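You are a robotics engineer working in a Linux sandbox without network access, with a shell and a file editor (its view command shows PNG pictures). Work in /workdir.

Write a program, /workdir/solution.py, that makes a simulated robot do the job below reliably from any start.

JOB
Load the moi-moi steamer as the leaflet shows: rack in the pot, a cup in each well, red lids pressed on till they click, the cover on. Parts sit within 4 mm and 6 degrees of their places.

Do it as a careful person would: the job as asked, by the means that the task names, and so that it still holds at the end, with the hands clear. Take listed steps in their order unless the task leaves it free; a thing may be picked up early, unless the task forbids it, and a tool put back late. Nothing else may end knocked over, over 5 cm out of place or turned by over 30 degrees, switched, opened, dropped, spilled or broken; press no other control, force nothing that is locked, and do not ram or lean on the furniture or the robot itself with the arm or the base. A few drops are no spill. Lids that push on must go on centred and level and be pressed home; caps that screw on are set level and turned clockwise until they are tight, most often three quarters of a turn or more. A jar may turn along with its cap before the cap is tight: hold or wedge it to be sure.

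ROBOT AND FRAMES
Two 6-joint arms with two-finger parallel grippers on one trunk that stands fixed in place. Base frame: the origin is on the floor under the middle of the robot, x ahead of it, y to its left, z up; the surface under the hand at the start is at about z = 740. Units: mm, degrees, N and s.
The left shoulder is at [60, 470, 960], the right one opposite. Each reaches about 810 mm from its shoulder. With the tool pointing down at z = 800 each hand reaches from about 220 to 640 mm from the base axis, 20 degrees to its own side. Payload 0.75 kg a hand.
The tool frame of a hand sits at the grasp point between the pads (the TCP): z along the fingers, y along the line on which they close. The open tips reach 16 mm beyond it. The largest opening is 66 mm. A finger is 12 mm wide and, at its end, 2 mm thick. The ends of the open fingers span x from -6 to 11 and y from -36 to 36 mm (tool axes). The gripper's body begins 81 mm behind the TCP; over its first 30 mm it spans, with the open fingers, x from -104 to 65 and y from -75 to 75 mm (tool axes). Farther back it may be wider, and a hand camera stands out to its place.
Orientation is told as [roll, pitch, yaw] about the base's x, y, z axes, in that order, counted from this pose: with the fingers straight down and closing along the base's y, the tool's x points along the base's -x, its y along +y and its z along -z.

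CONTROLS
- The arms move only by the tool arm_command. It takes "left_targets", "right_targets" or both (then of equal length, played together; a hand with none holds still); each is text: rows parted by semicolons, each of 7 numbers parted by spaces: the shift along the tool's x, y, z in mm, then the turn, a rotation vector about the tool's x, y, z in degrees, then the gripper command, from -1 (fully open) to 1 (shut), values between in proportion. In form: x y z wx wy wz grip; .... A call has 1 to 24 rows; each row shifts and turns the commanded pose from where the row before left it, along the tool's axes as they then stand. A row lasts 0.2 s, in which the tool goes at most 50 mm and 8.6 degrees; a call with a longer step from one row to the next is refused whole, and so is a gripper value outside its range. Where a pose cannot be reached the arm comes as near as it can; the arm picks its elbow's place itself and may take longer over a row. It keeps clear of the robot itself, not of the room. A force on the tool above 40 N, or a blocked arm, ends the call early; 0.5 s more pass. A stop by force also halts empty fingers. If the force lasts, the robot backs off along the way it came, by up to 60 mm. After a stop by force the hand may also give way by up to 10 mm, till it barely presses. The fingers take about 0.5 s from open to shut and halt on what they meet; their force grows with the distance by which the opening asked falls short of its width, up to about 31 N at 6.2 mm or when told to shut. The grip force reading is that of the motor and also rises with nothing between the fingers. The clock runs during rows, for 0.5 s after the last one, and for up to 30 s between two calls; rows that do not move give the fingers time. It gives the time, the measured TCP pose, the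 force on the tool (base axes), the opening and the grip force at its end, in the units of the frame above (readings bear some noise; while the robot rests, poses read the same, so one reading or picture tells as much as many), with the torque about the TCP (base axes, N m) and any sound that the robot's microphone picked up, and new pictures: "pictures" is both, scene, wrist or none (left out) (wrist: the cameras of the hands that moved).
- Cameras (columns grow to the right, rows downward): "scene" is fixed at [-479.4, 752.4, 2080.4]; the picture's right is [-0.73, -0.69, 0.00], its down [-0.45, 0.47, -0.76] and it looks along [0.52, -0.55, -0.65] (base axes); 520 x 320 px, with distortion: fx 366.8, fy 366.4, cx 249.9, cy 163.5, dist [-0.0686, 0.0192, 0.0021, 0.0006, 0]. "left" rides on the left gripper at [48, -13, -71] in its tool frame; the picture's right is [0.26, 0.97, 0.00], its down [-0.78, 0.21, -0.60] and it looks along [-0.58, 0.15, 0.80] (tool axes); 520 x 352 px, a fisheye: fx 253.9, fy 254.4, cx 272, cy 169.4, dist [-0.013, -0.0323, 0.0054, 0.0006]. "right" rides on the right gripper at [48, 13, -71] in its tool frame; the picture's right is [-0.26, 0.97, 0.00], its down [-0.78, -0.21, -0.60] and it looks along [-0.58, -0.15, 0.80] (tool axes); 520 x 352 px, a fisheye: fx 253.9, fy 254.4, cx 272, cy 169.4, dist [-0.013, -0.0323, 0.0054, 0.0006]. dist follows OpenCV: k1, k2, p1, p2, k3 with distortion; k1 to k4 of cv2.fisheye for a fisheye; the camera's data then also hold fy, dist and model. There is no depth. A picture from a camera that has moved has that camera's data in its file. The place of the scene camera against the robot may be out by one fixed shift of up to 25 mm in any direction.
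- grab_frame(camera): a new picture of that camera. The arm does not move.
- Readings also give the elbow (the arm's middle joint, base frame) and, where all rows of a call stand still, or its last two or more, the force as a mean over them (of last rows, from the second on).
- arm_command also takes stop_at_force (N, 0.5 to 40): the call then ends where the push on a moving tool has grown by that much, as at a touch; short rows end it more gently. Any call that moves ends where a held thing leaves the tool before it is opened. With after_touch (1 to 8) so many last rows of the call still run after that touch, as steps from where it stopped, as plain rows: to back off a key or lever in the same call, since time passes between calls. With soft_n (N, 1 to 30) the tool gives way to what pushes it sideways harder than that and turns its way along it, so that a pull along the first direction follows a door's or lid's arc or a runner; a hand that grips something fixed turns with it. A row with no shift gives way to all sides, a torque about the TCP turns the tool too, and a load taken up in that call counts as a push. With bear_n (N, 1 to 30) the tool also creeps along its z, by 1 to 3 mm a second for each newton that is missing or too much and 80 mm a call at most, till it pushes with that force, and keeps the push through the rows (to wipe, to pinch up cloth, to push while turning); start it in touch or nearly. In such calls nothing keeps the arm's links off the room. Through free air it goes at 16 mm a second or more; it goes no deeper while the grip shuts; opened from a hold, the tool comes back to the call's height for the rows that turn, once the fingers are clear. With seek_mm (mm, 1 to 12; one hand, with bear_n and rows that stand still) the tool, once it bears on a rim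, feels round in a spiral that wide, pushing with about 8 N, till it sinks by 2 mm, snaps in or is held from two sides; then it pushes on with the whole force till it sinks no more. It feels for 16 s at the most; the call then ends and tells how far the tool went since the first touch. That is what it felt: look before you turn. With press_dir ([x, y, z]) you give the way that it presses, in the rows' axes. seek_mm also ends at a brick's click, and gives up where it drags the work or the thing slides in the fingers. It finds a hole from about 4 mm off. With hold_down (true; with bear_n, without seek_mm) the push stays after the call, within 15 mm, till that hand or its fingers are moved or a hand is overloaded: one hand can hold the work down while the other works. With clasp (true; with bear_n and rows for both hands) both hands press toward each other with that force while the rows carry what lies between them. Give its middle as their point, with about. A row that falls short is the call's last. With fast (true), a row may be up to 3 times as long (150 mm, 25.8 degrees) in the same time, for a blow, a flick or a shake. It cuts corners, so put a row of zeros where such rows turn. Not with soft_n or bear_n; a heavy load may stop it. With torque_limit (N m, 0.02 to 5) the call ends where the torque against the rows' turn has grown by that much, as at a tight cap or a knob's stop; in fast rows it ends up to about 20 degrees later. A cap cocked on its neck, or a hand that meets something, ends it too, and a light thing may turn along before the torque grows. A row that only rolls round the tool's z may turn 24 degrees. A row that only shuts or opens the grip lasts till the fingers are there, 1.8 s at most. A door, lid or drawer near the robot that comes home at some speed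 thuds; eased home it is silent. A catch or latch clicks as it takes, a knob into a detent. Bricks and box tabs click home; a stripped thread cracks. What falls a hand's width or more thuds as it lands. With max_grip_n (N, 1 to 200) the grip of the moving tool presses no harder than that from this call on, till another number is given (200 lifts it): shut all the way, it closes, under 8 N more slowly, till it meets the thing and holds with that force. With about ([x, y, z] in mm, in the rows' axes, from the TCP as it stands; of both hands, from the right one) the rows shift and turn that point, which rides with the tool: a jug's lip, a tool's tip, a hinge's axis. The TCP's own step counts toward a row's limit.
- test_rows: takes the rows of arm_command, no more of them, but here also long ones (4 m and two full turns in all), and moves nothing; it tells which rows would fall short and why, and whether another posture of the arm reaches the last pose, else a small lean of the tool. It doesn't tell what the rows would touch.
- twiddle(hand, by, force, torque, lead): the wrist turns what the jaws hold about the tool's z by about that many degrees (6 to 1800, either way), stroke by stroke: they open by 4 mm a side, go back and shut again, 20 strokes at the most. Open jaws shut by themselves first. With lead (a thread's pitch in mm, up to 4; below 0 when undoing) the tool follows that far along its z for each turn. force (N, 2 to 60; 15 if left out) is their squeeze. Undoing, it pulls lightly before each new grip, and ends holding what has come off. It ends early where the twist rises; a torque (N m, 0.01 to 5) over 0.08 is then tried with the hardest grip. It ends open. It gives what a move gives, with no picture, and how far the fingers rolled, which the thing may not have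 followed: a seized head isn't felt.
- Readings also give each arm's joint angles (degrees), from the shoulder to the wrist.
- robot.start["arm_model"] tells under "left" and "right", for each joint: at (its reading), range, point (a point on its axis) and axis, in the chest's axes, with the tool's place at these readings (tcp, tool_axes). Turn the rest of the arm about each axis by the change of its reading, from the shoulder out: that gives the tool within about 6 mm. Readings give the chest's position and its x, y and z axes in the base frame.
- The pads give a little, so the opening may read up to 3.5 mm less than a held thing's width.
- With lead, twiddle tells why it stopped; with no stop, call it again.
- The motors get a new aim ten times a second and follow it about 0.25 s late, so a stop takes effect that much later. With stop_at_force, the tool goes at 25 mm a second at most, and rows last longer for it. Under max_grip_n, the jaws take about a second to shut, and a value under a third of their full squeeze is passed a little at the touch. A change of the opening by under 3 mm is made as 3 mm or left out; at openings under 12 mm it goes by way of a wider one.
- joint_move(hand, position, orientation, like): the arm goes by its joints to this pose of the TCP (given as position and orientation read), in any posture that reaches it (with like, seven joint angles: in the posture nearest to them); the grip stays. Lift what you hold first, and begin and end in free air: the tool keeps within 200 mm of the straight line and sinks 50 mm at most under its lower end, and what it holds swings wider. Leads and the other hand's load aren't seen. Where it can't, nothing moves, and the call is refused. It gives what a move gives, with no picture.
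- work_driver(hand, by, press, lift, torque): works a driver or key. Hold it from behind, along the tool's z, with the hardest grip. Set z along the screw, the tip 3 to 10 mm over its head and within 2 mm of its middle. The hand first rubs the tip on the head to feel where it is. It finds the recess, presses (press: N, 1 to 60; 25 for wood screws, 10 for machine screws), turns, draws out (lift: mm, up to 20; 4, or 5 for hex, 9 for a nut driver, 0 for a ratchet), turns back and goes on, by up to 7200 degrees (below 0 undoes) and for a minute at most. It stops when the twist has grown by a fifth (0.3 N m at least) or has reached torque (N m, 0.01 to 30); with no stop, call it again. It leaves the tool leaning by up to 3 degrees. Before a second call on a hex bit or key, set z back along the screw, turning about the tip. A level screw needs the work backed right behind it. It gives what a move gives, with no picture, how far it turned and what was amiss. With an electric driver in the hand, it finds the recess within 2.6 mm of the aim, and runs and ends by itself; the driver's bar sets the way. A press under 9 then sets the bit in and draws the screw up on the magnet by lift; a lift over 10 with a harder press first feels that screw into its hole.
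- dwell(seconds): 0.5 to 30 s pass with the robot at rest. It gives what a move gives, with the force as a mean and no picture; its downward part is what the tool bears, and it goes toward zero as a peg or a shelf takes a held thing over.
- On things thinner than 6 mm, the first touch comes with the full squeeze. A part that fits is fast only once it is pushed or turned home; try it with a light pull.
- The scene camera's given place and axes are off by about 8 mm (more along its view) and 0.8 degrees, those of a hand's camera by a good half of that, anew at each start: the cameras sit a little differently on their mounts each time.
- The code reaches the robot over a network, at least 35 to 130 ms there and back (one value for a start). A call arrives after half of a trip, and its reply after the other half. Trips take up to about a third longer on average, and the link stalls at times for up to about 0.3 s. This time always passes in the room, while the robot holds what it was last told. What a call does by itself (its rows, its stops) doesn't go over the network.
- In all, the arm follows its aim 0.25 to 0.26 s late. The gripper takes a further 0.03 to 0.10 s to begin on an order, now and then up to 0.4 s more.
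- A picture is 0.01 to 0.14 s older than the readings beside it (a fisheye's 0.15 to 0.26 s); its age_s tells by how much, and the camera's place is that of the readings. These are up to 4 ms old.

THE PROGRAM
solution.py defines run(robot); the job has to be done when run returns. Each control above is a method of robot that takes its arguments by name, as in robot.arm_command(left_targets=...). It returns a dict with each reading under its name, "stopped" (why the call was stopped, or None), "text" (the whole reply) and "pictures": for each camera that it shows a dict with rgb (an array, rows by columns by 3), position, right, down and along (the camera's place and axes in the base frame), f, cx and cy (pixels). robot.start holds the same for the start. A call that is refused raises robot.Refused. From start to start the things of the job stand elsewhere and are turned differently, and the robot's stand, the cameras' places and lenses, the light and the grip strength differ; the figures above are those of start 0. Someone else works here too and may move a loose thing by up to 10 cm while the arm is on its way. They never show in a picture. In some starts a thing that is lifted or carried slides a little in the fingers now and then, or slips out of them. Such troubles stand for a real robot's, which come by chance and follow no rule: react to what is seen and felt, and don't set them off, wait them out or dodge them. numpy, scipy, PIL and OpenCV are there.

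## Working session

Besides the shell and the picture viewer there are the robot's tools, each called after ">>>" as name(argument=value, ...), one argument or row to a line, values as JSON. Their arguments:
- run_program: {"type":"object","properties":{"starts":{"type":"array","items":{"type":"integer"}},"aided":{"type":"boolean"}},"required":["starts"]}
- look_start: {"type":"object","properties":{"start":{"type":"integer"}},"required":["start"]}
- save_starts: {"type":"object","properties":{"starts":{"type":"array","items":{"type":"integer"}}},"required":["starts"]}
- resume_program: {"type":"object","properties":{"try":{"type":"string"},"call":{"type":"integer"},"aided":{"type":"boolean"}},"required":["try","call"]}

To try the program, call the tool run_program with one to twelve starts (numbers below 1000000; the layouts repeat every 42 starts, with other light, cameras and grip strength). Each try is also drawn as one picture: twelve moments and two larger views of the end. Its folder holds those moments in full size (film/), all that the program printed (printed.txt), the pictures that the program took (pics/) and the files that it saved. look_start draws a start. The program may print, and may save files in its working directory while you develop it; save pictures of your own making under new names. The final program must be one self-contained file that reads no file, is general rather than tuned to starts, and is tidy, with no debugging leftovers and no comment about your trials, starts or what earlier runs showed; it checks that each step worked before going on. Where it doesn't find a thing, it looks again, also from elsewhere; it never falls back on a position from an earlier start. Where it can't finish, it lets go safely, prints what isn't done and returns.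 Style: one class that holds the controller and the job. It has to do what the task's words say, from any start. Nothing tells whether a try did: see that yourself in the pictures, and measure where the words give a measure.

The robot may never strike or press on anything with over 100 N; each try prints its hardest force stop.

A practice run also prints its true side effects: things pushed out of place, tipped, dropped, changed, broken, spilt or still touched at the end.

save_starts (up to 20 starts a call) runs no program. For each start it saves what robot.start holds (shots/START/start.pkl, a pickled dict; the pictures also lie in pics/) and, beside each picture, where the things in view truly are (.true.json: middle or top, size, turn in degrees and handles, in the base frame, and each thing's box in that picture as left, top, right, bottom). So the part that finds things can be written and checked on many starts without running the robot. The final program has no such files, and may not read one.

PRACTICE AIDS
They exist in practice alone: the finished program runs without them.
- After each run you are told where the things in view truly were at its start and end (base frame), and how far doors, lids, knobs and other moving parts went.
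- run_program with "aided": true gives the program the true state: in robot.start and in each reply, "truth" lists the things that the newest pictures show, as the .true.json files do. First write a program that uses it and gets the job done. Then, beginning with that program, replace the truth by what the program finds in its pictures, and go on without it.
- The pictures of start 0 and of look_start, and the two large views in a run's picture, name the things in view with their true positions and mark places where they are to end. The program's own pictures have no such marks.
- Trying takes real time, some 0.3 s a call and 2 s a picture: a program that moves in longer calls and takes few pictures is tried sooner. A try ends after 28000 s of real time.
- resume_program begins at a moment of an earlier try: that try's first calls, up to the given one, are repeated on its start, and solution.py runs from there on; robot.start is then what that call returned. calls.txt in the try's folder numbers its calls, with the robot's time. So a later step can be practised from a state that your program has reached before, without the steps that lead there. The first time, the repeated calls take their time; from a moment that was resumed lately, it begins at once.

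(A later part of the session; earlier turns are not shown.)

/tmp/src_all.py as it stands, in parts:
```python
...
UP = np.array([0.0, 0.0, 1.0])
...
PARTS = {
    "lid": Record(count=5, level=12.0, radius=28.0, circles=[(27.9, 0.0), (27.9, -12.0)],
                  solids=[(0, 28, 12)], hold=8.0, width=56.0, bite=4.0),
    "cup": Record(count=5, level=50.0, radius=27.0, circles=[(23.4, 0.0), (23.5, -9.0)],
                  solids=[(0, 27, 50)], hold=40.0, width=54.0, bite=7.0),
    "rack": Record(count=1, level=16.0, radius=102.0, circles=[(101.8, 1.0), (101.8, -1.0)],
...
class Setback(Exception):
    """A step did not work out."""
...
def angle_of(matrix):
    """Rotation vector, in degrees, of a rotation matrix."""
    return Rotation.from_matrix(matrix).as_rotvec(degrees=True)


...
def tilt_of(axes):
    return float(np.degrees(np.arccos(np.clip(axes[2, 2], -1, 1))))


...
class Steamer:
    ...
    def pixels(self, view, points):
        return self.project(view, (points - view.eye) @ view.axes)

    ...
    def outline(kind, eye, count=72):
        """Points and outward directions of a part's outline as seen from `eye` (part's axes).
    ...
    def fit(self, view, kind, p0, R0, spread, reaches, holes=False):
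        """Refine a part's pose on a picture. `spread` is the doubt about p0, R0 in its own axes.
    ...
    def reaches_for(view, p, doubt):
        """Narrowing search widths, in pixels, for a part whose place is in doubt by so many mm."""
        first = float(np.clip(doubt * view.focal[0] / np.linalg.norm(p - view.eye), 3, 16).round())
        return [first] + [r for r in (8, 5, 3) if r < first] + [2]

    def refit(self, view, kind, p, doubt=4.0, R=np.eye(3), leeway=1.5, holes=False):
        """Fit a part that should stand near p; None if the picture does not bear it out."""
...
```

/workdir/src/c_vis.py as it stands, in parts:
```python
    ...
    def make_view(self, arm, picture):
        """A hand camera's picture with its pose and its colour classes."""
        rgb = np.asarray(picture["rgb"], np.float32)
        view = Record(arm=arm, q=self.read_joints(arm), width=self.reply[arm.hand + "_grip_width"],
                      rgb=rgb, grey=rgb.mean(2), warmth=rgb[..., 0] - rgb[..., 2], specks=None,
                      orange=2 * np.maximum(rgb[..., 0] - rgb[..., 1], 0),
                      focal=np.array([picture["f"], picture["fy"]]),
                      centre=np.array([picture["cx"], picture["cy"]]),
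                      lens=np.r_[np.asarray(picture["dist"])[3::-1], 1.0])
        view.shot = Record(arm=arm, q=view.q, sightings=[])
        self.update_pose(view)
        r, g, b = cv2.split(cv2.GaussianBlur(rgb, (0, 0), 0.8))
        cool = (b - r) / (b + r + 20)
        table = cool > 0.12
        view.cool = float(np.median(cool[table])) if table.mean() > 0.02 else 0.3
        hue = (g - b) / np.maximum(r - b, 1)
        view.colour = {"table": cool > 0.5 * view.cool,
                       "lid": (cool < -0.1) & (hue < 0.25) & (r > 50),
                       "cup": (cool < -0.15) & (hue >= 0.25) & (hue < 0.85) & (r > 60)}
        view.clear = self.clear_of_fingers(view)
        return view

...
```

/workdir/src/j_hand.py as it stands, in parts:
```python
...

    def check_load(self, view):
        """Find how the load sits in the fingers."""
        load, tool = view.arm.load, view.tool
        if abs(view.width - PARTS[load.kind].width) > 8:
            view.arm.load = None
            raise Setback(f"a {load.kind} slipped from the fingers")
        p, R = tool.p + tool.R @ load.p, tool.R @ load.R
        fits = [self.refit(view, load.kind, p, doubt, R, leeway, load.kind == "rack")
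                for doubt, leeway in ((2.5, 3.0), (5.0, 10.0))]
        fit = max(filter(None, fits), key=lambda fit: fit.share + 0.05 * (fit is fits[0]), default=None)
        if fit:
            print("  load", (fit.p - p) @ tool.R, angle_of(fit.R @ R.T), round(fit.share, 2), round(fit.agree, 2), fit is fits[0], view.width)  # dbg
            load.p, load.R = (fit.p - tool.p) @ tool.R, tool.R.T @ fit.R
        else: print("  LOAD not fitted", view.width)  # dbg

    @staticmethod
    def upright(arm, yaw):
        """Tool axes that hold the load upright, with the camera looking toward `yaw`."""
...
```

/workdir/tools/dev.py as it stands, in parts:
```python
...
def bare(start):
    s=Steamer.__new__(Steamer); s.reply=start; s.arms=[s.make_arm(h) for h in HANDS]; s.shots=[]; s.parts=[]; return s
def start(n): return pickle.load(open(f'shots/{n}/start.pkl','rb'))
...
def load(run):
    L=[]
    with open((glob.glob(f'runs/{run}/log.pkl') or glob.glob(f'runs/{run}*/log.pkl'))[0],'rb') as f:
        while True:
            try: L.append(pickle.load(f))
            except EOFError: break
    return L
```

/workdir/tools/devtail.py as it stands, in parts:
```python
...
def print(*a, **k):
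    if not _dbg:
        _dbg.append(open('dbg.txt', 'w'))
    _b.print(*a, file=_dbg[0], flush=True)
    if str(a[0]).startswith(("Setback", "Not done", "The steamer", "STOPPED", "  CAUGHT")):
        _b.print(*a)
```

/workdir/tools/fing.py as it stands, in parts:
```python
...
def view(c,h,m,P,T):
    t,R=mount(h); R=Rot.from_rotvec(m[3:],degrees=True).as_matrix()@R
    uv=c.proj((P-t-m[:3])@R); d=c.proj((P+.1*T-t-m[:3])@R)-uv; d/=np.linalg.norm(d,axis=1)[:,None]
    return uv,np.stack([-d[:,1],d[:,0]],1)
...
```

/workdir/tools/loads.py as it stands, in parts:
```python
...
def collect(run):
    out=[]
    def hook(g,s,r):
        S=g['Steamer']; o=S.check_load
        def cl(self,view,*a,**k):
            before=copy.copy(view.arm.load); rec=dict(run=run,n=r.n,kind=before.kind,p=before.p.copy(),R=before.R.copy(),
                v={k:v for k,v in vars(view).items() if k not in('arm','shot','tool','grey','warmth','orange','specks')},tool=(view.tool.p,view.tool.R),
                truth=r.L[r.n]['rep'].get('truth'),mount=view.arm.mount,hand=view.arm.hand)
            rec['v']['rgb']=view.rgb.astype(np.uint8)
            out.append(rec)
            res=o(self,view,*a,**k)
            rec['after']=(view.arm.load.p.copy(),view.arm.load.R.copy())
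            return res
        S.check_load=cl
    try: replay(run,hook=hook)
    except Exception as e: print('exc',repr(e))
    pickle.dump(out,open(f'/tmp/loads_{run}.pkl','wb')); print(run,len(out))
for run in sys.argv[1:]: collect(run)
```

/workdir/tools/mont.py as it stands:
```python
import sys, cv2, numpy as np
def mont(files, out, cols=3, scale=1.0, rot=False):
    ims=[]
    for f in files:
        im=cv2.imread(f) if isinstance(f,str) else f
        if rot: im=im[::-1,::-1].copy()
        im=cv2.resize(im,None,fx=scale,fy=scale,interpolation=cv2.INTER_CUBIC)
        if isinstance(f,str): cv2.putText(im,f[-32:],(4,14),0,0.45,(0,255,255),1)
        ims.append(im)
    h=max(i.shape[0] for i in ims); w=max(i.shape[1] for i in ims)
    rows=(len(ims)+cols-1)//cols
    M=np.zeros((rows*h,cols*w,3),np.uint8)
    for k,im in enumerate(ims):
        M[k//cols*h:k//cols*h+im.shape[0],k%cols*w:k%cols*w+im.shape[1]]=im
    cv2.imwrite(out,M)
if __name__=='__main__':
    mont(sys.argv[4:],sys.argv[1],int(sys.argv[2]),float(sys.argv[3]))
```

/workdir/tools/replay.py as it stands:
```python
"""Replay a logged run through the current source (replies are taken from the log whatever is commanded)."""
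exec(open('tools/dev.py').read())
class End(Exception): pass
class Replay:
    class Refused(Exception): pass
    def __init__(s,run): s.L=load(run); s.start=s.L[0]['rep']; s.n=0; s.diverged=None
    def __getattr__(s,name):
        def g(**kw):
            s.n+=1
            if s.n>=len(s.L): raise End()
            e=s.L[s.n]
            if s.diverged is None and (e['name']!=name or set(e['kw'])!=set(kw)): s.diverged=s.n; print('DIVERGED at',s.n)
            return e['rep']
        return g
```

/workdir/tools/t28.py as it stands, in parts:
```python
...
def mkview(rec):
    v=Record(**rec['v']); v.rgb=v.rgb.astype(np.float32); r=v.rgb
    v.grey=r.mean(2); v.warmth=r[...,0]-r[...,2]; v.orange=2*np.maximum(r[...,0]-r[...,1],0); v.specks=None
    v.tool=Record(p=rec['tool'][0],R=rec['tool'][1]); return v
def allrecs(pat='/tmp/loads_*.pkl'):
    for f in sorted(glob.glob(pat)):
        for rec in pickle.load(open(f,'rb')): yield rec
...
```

View /workdir/view/a.png

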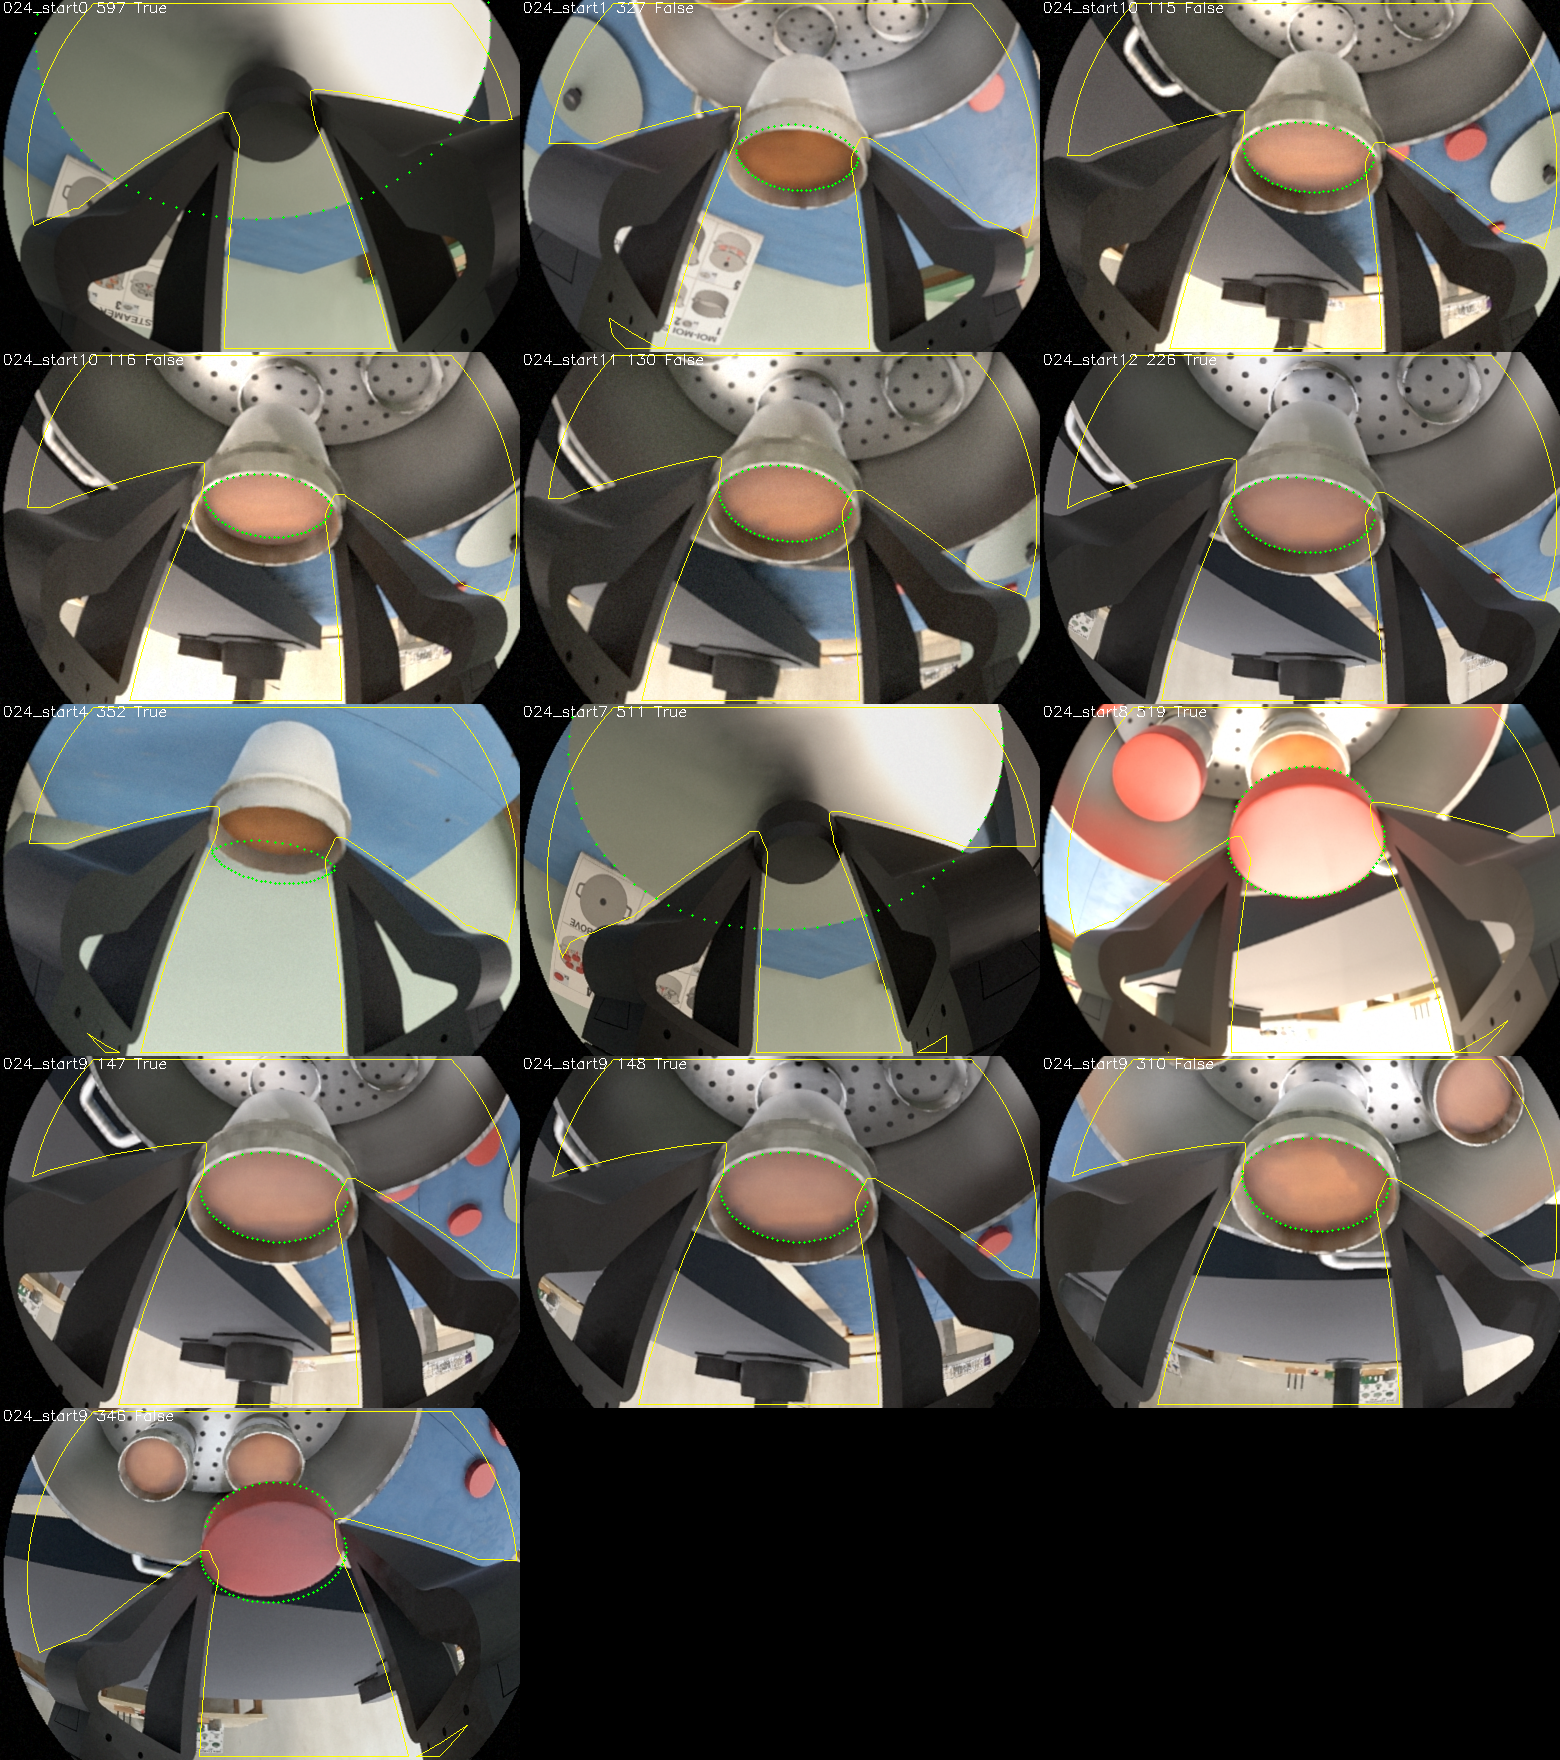

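```bash
cd /workdir; cat > tools/events.py <<'EOF'
"""things that jump in the truth lists without having been near a hand"""
exec(open('tools/dev.py').read())
import os
for d in sorted(sum([glob.glob(f'runs/{a}*') for a in sys.argv[1:]],[])):
    run=os.path.basename(d); L=load(run); known=[]; 
    for i,e in enumerate(L):
        r=e['rep']
        if 'left the tool' in str(r.get('stopped')):
            h='left' if 'left hand' in r['stopped'] else 'right'
            prev=[x['rep'] for x in L[:i] if h+'_position' in x['rep']][-1]
            print(run,'SLIP',i,r['time_s'],prev[h+'_position'],'->',r[h+'_position'],prev[h+'_grip_width'],r['stopped'][:18],r.get('heard'))
        if r.get('heard') and r['heard']!='snap': print(run,'HEARD',i,r['heard'])
    t=open(d+'/dbg.txt').read().split('\n')
    last=None
    for n,l in enumerate(t):
        if l.startswith('Setback') and 'where it was' in l:
            print(run,n,l,'|',[x for x in t[:n] if x.startswith(('fetch','aside','drag'))][-1][:40],'| steps before:',sum(x.startswith(('fetch','aside','drag')) for x in t[:n])-1, '| last:',t[n-1][:30])
            sv=[x for x in t[:n] if x.startswith('survey')][-1]; nx=[x for x in t[n:] if x.startswith('survey')]
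            print('     ',sv,'\n     ',nx[0] if nx else '')
EOF
python3 tools/events.py 024; grep -h -A40 "fetch cover" runs/024_start*/dbg.txt | grep "down\|noted\|load"
```

```text
024_start0 51 Setback: a cup is not where it was | aside cup [277.2  116.51 790.09] [280. 2 | steps before: 2 | last: aside cup [277.2  116.51 790.0
      survey lid(434,-62) lid(326,-32) cup(747,475) cup(557,528) cup(419,476) cup(446,357) cup(277,116) lid(362,-245) lid(648,-374) lid(440,-414) cover(597,-160) rack(590,356) pot(542,116) 
      survey cup(747,475) cup(557,528) cup(419,477) cup(445,358) cup(283,41) lid(362,-244) lid(414,-163) lid(281,-187) lid(649,-374) lid(440,-413) cover(597,-159) rack(590,356) pot(542,116)
024_start12 SLIP 299 517.0 [421.4, 268.8, 788.2] -> [421.2, 269.2, 819.6] 53.0 stopped in row 5 ( None
024_start12 2 Setback: a cup is not where it was | aside cup [343.95 -32.1  790.09] [ 280.  | steps before: 0 | last: aside cup [343.95 -32.1  790.0
      survey lid(669,154) cup(603,263) cup(423,270) cup(344,-32) cup(315,102) cup(491,136) lid(452,-209) lid(363,-234) lid(670,-513) lid(419,-443) cover(618,-317) rack(766,354) pot(600,-51) 
      survey cup(603,263) cup(423,270) cup(362,22) cup(315,103) cup(491,136) lid(669,154) lid(452,-209) lid(363,-234) lid(670,-513) lid(419,-442) cover(617,-317) rack(766,354) pot(600,-51)
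024_start3 175 Setback: a cup is not where it was | fetch cup [415.32 579.32 790.04] [322.91 | steps before: 8 | last:   aim [-0.65 -0.28  0.4 ] 0.95
      survey lid(366,-22) lid(320,239) cup(438,298) cup(399,376) cup(317,352) cup(412,682) cup(415,580) lid(366,-159) lid(382,-338) lid(537,-341) cover(570,-120) rack(593,398) pot(548,147) 
      survey lid(319,239) cup(461,632) cup(412,682) lid(390,-198) lid(281,-235) lid(535,-340) lid(380,-338) cover(568,-121) pot(328,11)
024_start4 SLIP 98 191.4 [590.0, 302.0, 846.3] -> [591.4, 300.2, 937.7] 19.3 stopped in row 4 ( None
024_start4 SLIP 209 399.6 [447.2, 198.7, 817.7] -> [443.9, 199.3, 931.5] 53.1 stopped in row 5 ( None
024_start8 3 Setback: a lid is not where it was | aside lid [340.09 -33.03 752.06] [ 372.  | steps before: 0 | last:   aim [ 0.09  0.75 -1.8 ] 0.9 
      survey lid(340,-33) cup(505,480) cup(369,360) cup(325,507) cup(348,77) cup(337,202) lid(422,-276) lid(286,-138) lid(257,-246) lid(589,-458) rack(615,299) cover(590,-222) pot(550,39) 
      survey cup(505,480) cup(369,360) cup(325,507) cup(348,77) cup(337,202) lid(421,-276) lid(286,-138) lid(256,-246) lid(276,-13) lid(589,-458) rack(615,300) cover(590,-221) pot(550,39)
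024_start8 411 Setback: a lid does not stand where it was set down | fetch lid [ 590.48 -458.63  752.34] [263 | steps before: 15 | last:    press 22 [266.48   2.72 812
      survey cup(505,480) cup(369,360) cup(325,507) cup(348,77) cup(337,202) lid(421,-276) lid(286,-138) lid(256,-246) lid(276,-13) lid(589,-458) rack(615,300) cover(590,-221) pot(550,39) 
      survey cover(591,-221) pot(330,-8)
024_start9 SLIP 54 115.2 [458.8, 238.3, 855.5] -> [460.8, 241.3, 832.4] 52.7 stopped in row 3 ( None
024_start9 377 Setback: a lid is not where it was | fetch lid [ 698.88 -476.18  751.8 ] [268 | steps before: 13 | last: fetch lid [ 698.88 -476.18  75
      survey cup(603,483) cup(445,369) cup(310,404) cup(448,211) lid(463,-182) lid(350,-207) cup(357,222) lid(698,-476) lid(453,-312) lid(364,-331) cover(633,-259) rack(632,303) pot(613,63) 
      survey lid(699,-476) cover(634,-259) pot(327,-15)
  load [-0.11  0.45 -0.05] [-0.06 -0.13  0.  ] 0.21 1.0 True 31.2
  load [0.   0.02 0.1 ] [-0.01 -0.02 -0.  ] 0.22 1.0 True 31.2
   down [1.02 0.5  0.34] [1.1 1.8 9.6]
  noted [-0.05 -0.02  0.77] 0.42 0.2
The steamer is loaded.
  load [-0.39  0.58 -0.08] [ 0.27 -0.27 -0.  ] 0.29 1.0 True 31.2
  load [ 0.16 -0.03  0.02] [ 0.05 -0.03  0.  ] 0.21 1.0 True 31.2
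  load [ 0.1  -0.04  0.13] [ 0.03 -0.09 -0.  ] 0.24 1.0 True 31.2
   down [ 1.9  -0.91 -0.25] [ 2.2  1.1 13.9]
  noted [0.24 1.15 0.46] 0.42 0.2
The steamer is loaded.
  load [-0.46  0.38  0.  ] [-0.01 -0.28 -0.  ] 0.33 1.0 True 31.3
  load [-0.21  0.4  -0.1 ] [-0.15  0.01 -0.  ] 0.28 1.0 True 31.3
  load [ 0.01 -0.13  0.07] [0.04 0.02 0.  ] 0.32 1.0 True 31.3
   down [1.35 0.95 0.64] [2.3 2.7 8.8]
  noted [-0.15 -0.23  0.11] 0.43 0.2
The steamer is loaded.
  load [-0.1   0.2  -0.01] [ 0.28 -0.08 -0.  ] 0.39 1.0 True 31.2
  load [-0.38  0.67 -0.04] [-0.27 -0.03 -0.01] 0.29 1.0 True 31.2
  load [ 0.09  0.27 -0.01] [-0.07 -0.08 -0.  ] 0.32 1.0 True 31.2
   down [0.72 1.79 0.89] [-1.8 -2.6  3.2]
  noted [ 0.02 -0.4   0.17] 0.49 0.1
The steamer is loaded.
  load [-0.9   0.33 -0.93] [ 0.38 -0.16 -0.01] 0.33 1.0 True 31.2
  load [-0.35  0.8  -0.11] [-0.25 -0.02 -0.01] 0.26 1.0 True 31.2
  load [0.27 0.24 0.05] [ 0.01 -0.18  0.  ] 0.33 1.0 True 31.2
   down [0.82 0.87 0.86] [0.  1.  4.3]
  noted [0.63 0.45 0.36] 0.49 0.2
The steamer is loaded.
  load [ 0.27  0.32 -0.29] [ 0.17 -0.32  0.  ] 0.38 1.0 True 31.2
  load [-0.35  0.48 -0.15] [-0.14  0.13 -0.01] 0.31 1.0 True 31.2
  load [ 0.02  0.07 -0.04] [ 0.01  0.01 -0.  ] 0.35 1.0 True 31.2
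   down [0.64 0.73 0.87] [ 2.6  5.4 12.3]
  noted [ 0.68 -0.03 -0.03] 0.49 0.1
The steamer is loaded.
  load [-0.32  0.36 -0.06] [ 0.27 -0.23 -0.  ] 0.33 1.0 True 31.1
  load [-0.38  0.12  0.07] [-0.11  0.05 -0.  ] 0.25 1.0 True 31.1
   down [0.67 0.92 0.26] [-0.2  0.3  7.1]
  noted [-0.07  0.66  0.15] 0.4 0.2
The steamer is loaded.
  load [-0.06  0.38 -0.26] [-0.03 -0.52  0.01] 0.26 1.0 True 31.3
  load [0.96 1.11 4.42] [ 0.04  0.47 -0.01] 0.21 1.0 True 31.3
  load [-0.19  0.07  0.26] [-0.06 -0.13 -0.  ] 0.24 1.0 True 31.3
   down [ 0.8   0.39 -0.58] [ 0.2 -0.2  7. ]
  noted [ 1.27 -1.69  0.03] 0.35 0.3
The steamer is loaded.
  load [-0.5   0.8   0.51] [ 0.08 -0.03 -0.  ] 0.4 1.0 True 31.3
  load [-0.44  0.28  0.03] [-0.16  0.1  -0.01] 0.32 1.0 True 31.3
  load [-0.09  0.09  0.04] [-0.03 -0.07 -0.  ] 0.33 1.0 True 31.3
   down [1.69 1.14 1.71] [ 0.  -0.4  9. ]
  noted [-0.43 -0.59  0.35] 0.47 0.1
The steamer is loaded.
```

```bash
cd /workdir; export OMP_NUM_THREADS=1 OPENBLAS_NUM_THREADS=1
(python3 tools/where.py 024_start9 | tail -3; cp /tmp/ev.pkl /tmp/ev9.pkl; python3 tools/where.py 024_start8; cp /tmp/ev.pkl /tmp/ev8.pkl)
python3 - <<'EOF'
exec(open('tools/dev.py').read())
ims=[]
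for f,k in (('/tmp/ev9.pkl',-1),('/tmp/ev8.pkl',-1)):
    e=pickle.load(open(f,'rb'))[k]; v=Record(**e['v']); print(e['text'])
    im=v.rgb.astype(np.uint8)[...,::-1]; ims.append(np.hstack([im,np.stack([v.colour['table'],v.colour['cup'],v.colour['lid']],-1).astype(np.uint8)*255]))
cv2.imwrite('view/a.png',np.vstack(ims))
EOF
```

```text
147   LOAD not fitted 52.7 147
148   LOAD not fitted 52.7 148
487 Setback: a lid is not where it was 487
19 Setback: a lid is not where it was 19
519   LOAD not fitted 54.7 519
536 Setback: a lid does not stand where it was set down 536
Setback: a lid is not where it was
Setback: a lid does not stand where it was set down
```

View /workdir/view/a.png

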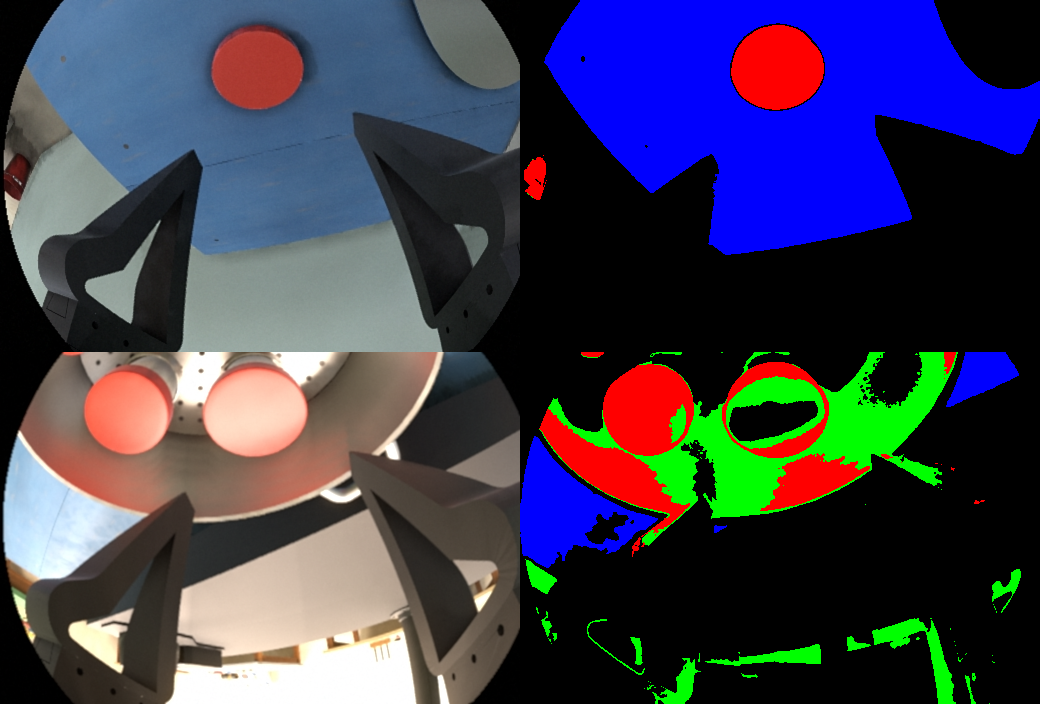

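```bash
cd /workdir; python3 - <<'EOF'
exec(open('tools/dev.py').read())
s=bare(start(0))
e=pickle.load(open('/tmp/ev9.pkl','rb'))[-1]; v=Record(**e['v'])
p=[p for k,p in e['parts'] if k=='lid' and p[0]>600][0]; print(p,v.eye,v.tool.p,v.q)
for d,l in ((3,1.5),(6,1.5),(6,4)):
    f=s.fit(v,'lid',p,np.eye(3),[d,d,l,l/2,l/2,3],s.reaches_for(v,p,1.5*d)); print(f.p-p,f.share,f.agree,tilt_of(f.R))
e=pickle.load(open('/tmp/ev8.pkl','rb'))[-1]; v=Record(**e['v'])
for y in range(2,125,4): print(y,v.rgb[y,256],v.rgb[55,195+y])
EOF
grep -A12 "Setback: a lid is not" runs/024_start9/dbg.txt | cut -c1-150
```

```text
[ 698.88 -476.18  751.8 ] [ 627.07 -458.97  884.9 ] [ 696.37 -472.05  825.84] [-1.16 59.86 36.6   3.4  70.05  1.55]
[-0.16  0.41 -4.82] 0.9305555555555556 0.9852941176470589 0.5879468023195847
[-0.27  0.42 -4.61] 0.9305555555555556 0.9710144927536232 0.5782713511327295
[ 0.3   0.31 -5.64] 0.9305555555555556 0.9852941176470589 0.953182010128479
2 [132. 117. 101.] [169. 143. 123.]
6 [144. 133. 125.] [161. 123. 105.]
10 [145. 106.  96.] [254. 164. 141.]
14 [170.  82.  72.] [255. 197. 174.]
18 [255. 143. 120.] [255. 208. 185.]
22 [255. 174. 149.] [254. 210. 186.]
26 [255. 188. 165.] [254. 209. 185.]
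30 [255. 194. 171.] [254. 209. 185.]
34 [255. 197. 172.] [254. 210. 186.]
38 [255. 200. 176.] [254. 210. 186.]
42 [254. 203. 180.] [255. 211. 187.]
46 [254. 205. 182.] [255. 212. 189.]
50 [254. 209. 186.] [255. 213. 190.]
54 [255. 214. 190.] [254. 213. 190.]
58 [255. 215. 191.] [255. 214. 191.]
62 [255. 218. 195.] [255. 214. 190.]
66 [254. 219. 196.] [255. 213. 190.]
70 [254. 218. 195.] [254. 212. 189.]
74 [255. 219. 196.] [254. 213. 190.]
78 [255. 218. 195.] [255. 213. 190.]
82 [255. 211. 189.] [255. 213. 189.]
86 [255. 204. 180.] [255. 213. 190.]
90 [255. 194. 172.] [255. 213. 190.]
94 [255. 182. 160.] [254. 212. 190.]
98 [255. 169. 148.] [255. 212. 188.]
102 [255. 155. 134.] [255. 210. 186.]
106 [129.  91.  74.] [254. 205. 182.]
110 [133.  96.  79.] [255. 163. 143.]
114 [144. 100.  83.] [101.  72.  57.]
118 [148. 103.  86.] [99. 81. 66.]
122 [149. 103.  87.] [99. 84. 69.]
Setback: a lid is not where it was
survey lid(699,-476) cover(634,-259) pot(327,-15)
pot [327.   -14.69 840.02] -2.0 [('rack', None), ('lid', 0), ('cup', 0), ('lid', 1), ('cup', 1), ('lid', 2), ('cup', 2), ('lid', 3), ('cup', 3), ('cup
fetch lid [ 698.73 -476.28  751.92] [267.78   7.92 814.74] right 15 0.0 498.39191335470946
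  aim [ 0.75  0.51 -3.68] 0.94 0.4 2
  aim [ 1.16  0.31 -4.32] 0.97 0.6 1
      miss [-2.06  1.31 27.41] [-1.9 -0.9  1.6]
      miss [-2.85 -1.77 15.73] [-17.7   0.5   2.2]
      miss [ 0.96 -0.66 10.36] [-13.1  -0.3   1.1]
      miss [ 1.54 -0.74  6.72] [ 4.5 -0.4  2.1]
      miss [0.41 0.34 0.72] [ 5.3 -0.7  0.8]
  grip [0.41 0.34 0.72] 54.9 33.0
  load [-0.3   0.8  -0.32] [-0.11  0.7  -0.  ] 0.79 1.0 True 54.9
```

```bash
cd /workdir; cp -r src tools/src_024; python3 - <<'EOF'
import re
def sub(f,a,b,n=1):
    s=open('src/'+f).read(); assert s.count(a)>=1,(f,a); s=s.replace(a,b) if n==0 else s.replace(a,b,n); open('src/'+f,'w').write(s)
sub('c_vis.py','''        view.colour = {"table": cool > 0.5 * view.cool,
                       "lid": (cool < -0.1) & (hue < 0.25) & (r > 50),''','''        glare = (r > 245) & (r > g + 15) & (hue < 0.45)
        view.colour = {"table": cool > 0.5 * table_tint,
                       "lid": (cool < -0.1) & (hue < 0.25) & (r > 50) | glare,''')
sub('c_vis.py','view.cool = float(','table_tint = float(')
s=open('src/j_hand.py').read()
a=s.index('    def check_load'); b=s.index('    @staticmethod\n    def upright')
s=s[:a]+'''    def fit_load(self, view, kind, p, R):
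        """The fit of a held part that was at p, R and may have slid down in the fingers, or None."""
        holes = kind == "rack"
        slides = [self.fit(view, kind, p - drop * UP, R, [0.3, 0.3, 2.0, 0.2, 0.2, 0.5], (4, 3, 2), holes)
                  for drop in range(0, 16, 3)]
        slid = max(filter(None, slides), key=lambda fit: fit.share - 0.004 * (p - fit.p)[2], default=None)
        if slid and slid.share > (0.3 if kind in ("lid", "cup") else 0.1):
            p, fits = slid.p, [(slid.share, slid)]
        else:
            fits = []
        for doubt, leeway, bonus in ((2.5, 3.0, 0.02), (5.0, 10.0, -0.03)):
            fit = self.refit(view, kind, p, doubt, R, leeway, holes)
            if fit and fit.agree > 0.88:
                fits.append((fit.share + bonus, fit))
        return max(fits, key=lambda pair: pair[0])[1] if fits else None

    def check_load(self, view):
        """Find how the load sits in the fingers."""
        load, tool = view.arm.load, view.tool
        if view.width < 0.6 * PARTS[load.kind].width:
            view.arm.load = None
            raise Setback(f"a {load.kind} slipped from the fingers")
        p, R = tool.p + tool.R @ load.p, tool.R @ load.R
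        fit = self.fit_load(view, load.kind, p, R)
        if fit:
            print("  load", fit.p - p, angle_of(fit.R @ R.T), round(fit.share, 2), round(fit.agree, 2), view.width)  # dbg
            load.p, load.R = (fit.p - tool.p) @ tool.R, tool.R.T @ fit.R
        else: print("  LOAD not fitted", view.width)  # dbg

'''+s[b:]
open('src/j_hand.py','w').write(s)
EOF
cat > tools/t29.py <<'EOF'
exec(open('tools/t28.py').read().split("if __name__")[0])
def recolour(v):
    r,g,b=cv2.split(cv2.GaussianBlur(v.rgb,(0,0),.8)); hue=(g-b)/np.maximum(r-b,1)
    v.colour=dict(v.colour); v.colour['lid']=v.colour['lid']|(r>245)&(r>g+15)&(hue<.45)
prev=None; stats={}; t0=time.time(); N=0
for rec in allrecs():
    if 'after' not in rec: prev=None; continue
    v=mkview(rec); recolour(v); N+=1
    cont=prev is not None and prev[0]['run']==rec['run'] and np.array_equal(prev[0]['after'][0],rec['p'])
    lp,lR=(prev[1] if cont else (rec['p'],rec['R']))
    p=v.tool.p+v.tool.R@lp; R=v.tool.R@lR
    f=s.fit_load(v,rec['kind'],p,R)
    if f:
        d=f.p-p; a=angle_of(f.R@R.T); lp,lR=(f.p-v.tool.p)@v.tool.R,v.tool.R.T@f.R
        if cont: stats.setdefault(rec['kind'],[]).append(np.r_[d,a])
        if np.linalg.norm(d)>2 or np.linalg.norm(a)>1.7: print(rec['run'],rec['n'],rec['kind'],cont,d,a,round(f.share,2),round(f.agree,2),v.width)
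    else: print(rec['run'],rec['n'],rec['kind'],'none')
    prev=(rec,(lp,lR))
for k,x in stats.items(): print(k,len(x),np.percentile(np.abs(x),90,axis=0))
print((time.time()-t0)/N)
EOF
OMP_NUM_THREADS=1 python3 tools/t29.py
```

```text
024_start0 207 rack False [ 1.31 -0.52  1.8 ] [-0.38 -0.18  0.01] 0.43 0.97 19.2
024_start1 43 cup True [ 0.97  0.9  -2.28] [-0.33  0.74 -0.  ] 0.9 1.0 52.4
024_start1 52 cup True [ 0.57  0.46 -5.97] [-1.5   1.19  0.01] 0.92 1.0 52.4
024_start1 141 rack False [1.89 0.02 2.57] [ 0.09 -0.64  0.05] 0.4 0.97 19.4
024_start1 191 cup True [-0.03 -0.13 -3.94] [-0.2  -0.09  0.  ] 0.81 1.0 52.4
024_start1 327 cup True [0.54 0.31 0.04] [-1.48  2.49 -0.03] 0.9 1.0 52.4
024_start10 73 rack False [ 0.91 -0.93  1.84] [-0.07 -0.1  -0.08] 0.44 0.97 19.2
024_start11 88 rack False [ 2.15 -1.19  2.55] [-0.25 -0.1   0.02] 0.44 0.97 19.2
024_start11 427 lid False [0.79 0.13 2.17] [-0.13  0.52  0.01] 0.79 1.0 54.9
024_start12 226 cup none
024_start4 352 cup True [  0.12   0.03 -13.44] [ 0.4   3.23 -0.03] 0.95 1.0 48.2
024_start4 371 cup True [ 0.97  0.18 -0.52] [0.02 2.58 0.02] 0.94 0.98 48.2
024_start6 217 cup True [-0.27  0.01 -3.21] [ 0.43 -0.41 -0.01] 0.84 1.0 52.5
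024_start7 80 cup True [ 0.07  0.15 -0.98] [-1.29  1.29  0.01] 0.8 0.98 52.5
024_start7 350 lid True [-0.12 -0.11 -0.93] [ 1.45 -1.06  0.01] 0.69 1.0 54.4
024_start8 519 lid none
024_start8 575 cover True [-0.21  0.34 -5.  ] [ 0.24  0.36 -0.  ] 0.21 1.0 31.3
024_start9 109 rack True [ 0.12  0.14 -6.91] [-0.05  0.16 -1.05] 0.38 0.96 19.2
024_start9 147 cup none
024_start9 148 cup none
024_start9 277 cup True [-0.05  0.02 -4.17] [-0.42 -0.1  -0.  ] 0.87 0.98 52.4
024_start9 344 lid False [-1.75  0.69  0.87] [-0.1   0.56  0.  ] 0.78 1.0 54.6
024_start9 346 lid True [-0.56 -0.05 -2.51] [ 2.93 -2.13  0.03] 0.65 0.98 54.6
lid 129 [0.23 0.2  0.42 0.41 0.38 0.01]
cup 148 [0.41 0.24 0.55 0.33 0.43 0.01]
rack 26 [0.05 0.06 0.14 0.06 0.05 0.04]
cover 18 [0.34 0.54 0.19 0.24 0.13 0.01]
0.0387203423018308
```

```bash
cd /workdir; cat > tools/t30.py <<'EOF'
exec(open('tools/t28.py').read().split("if __name__")[0])
ims=[]
for run,n in (('024_start12',226),('024_start9',147),('024_start8',519),('024_start10',115)):
    rec=[r for r in pickle.load(open(f'/tmp/loads_{run}.pkl','rb')) if r['n']==n][0]
    v=mkview(rec); p=v.tool.p+v.tool.R@rec['p']; R=v.tool.R@rec['R']
    pts,out=s.outline(rec['kind'],(v.eye-p)@R); uv=s.pixels(v,p+pts@R.T); c=uv.mean(0)
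    print(run,n)
    soft=cv2.GaussianBlur(v.rgb,(0,0),.8)
    for k in (uv[:,1].argmin(),uv[:,1].argmax()):
        d=(uv[k]-c)/np.linalg.norm(uv[k]-c)
        print('  ',' '.join(str(soft[int(round(u[1])),int(round(u[0]))].round().astype(int).tolist()).replace(' ','') for u in uv[k]+np.outer([-9,-6,-3,-1,1,3,6,9],d)))
    x,y=c.astype(int); sl=np.s_[max(y-85,0):max(y-85,0)+170,x-110:x+110]
    row=[v.rgb.astype(np.uint8)[...,::-1][sl],(np.stack([v.colour['table'],v.colour['cup'],v.colour['lid']],-1).astype(np.uint8)*255)[sl],np.repeat(np.clip(v.orange*1.5,0,255).astype(np.uint8)[...,None],3,2)[sl],np.repeat(np.clip(v.warmth*1.5,0,255).astype(np.uint8)[...,None],3,2)[sl]]
    ims.append(np.hstack(row))
cv2.imwrite('view/a.png',cv2.resize(np.vstack(ims),None,fx=1.4,fy=1.4))
EOF
python3 tools/t30.py
```

```text
024_start12 226
   [153,109,95] [144,103,91] [140,101,90] [143,114,106] [172,160,155] [165,161,153] [130,125,110] [131,126,110]
   [124,84,72] [102,71,61] [92,63,54] [80,56,48] [65,49,41] [63,49,40] [66,52,41] [74,58,47]
024_start9 147
   [153,109,94] [150,107,92] [146,104,90] [142,105,91] [163,139,129] [196,188,181] [135,131,122] [108,106,93]
   [113,83,74] [92,67,60] [79,58,52] [62,44,38] [48,34,26] [48,37,27] [57,44,34] [67,53,42]
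024_start8 519
   [177,63,50] [178,64,52] [179,66,50] [210,99,62] [252,159,91] [255,173,94] [255,175,94] [255,172,90]
   [255,240,215] [255,239,213] [254,217,194] [200,142,127] [89,50,45] [69,40,38] [60,42,42] [56,42,42]
024_start10 115
   [189,130,104] [189,131,104] [180,125,99] [181,132,109] [204,173,151] [184,168,147] [141,132,109] [142,132,110]
   [149,103,86] [123,86,72] [101,74,61] [86,64,52] [73,53,42] [71,53,41] [79,60,45] [86,64,49]
```

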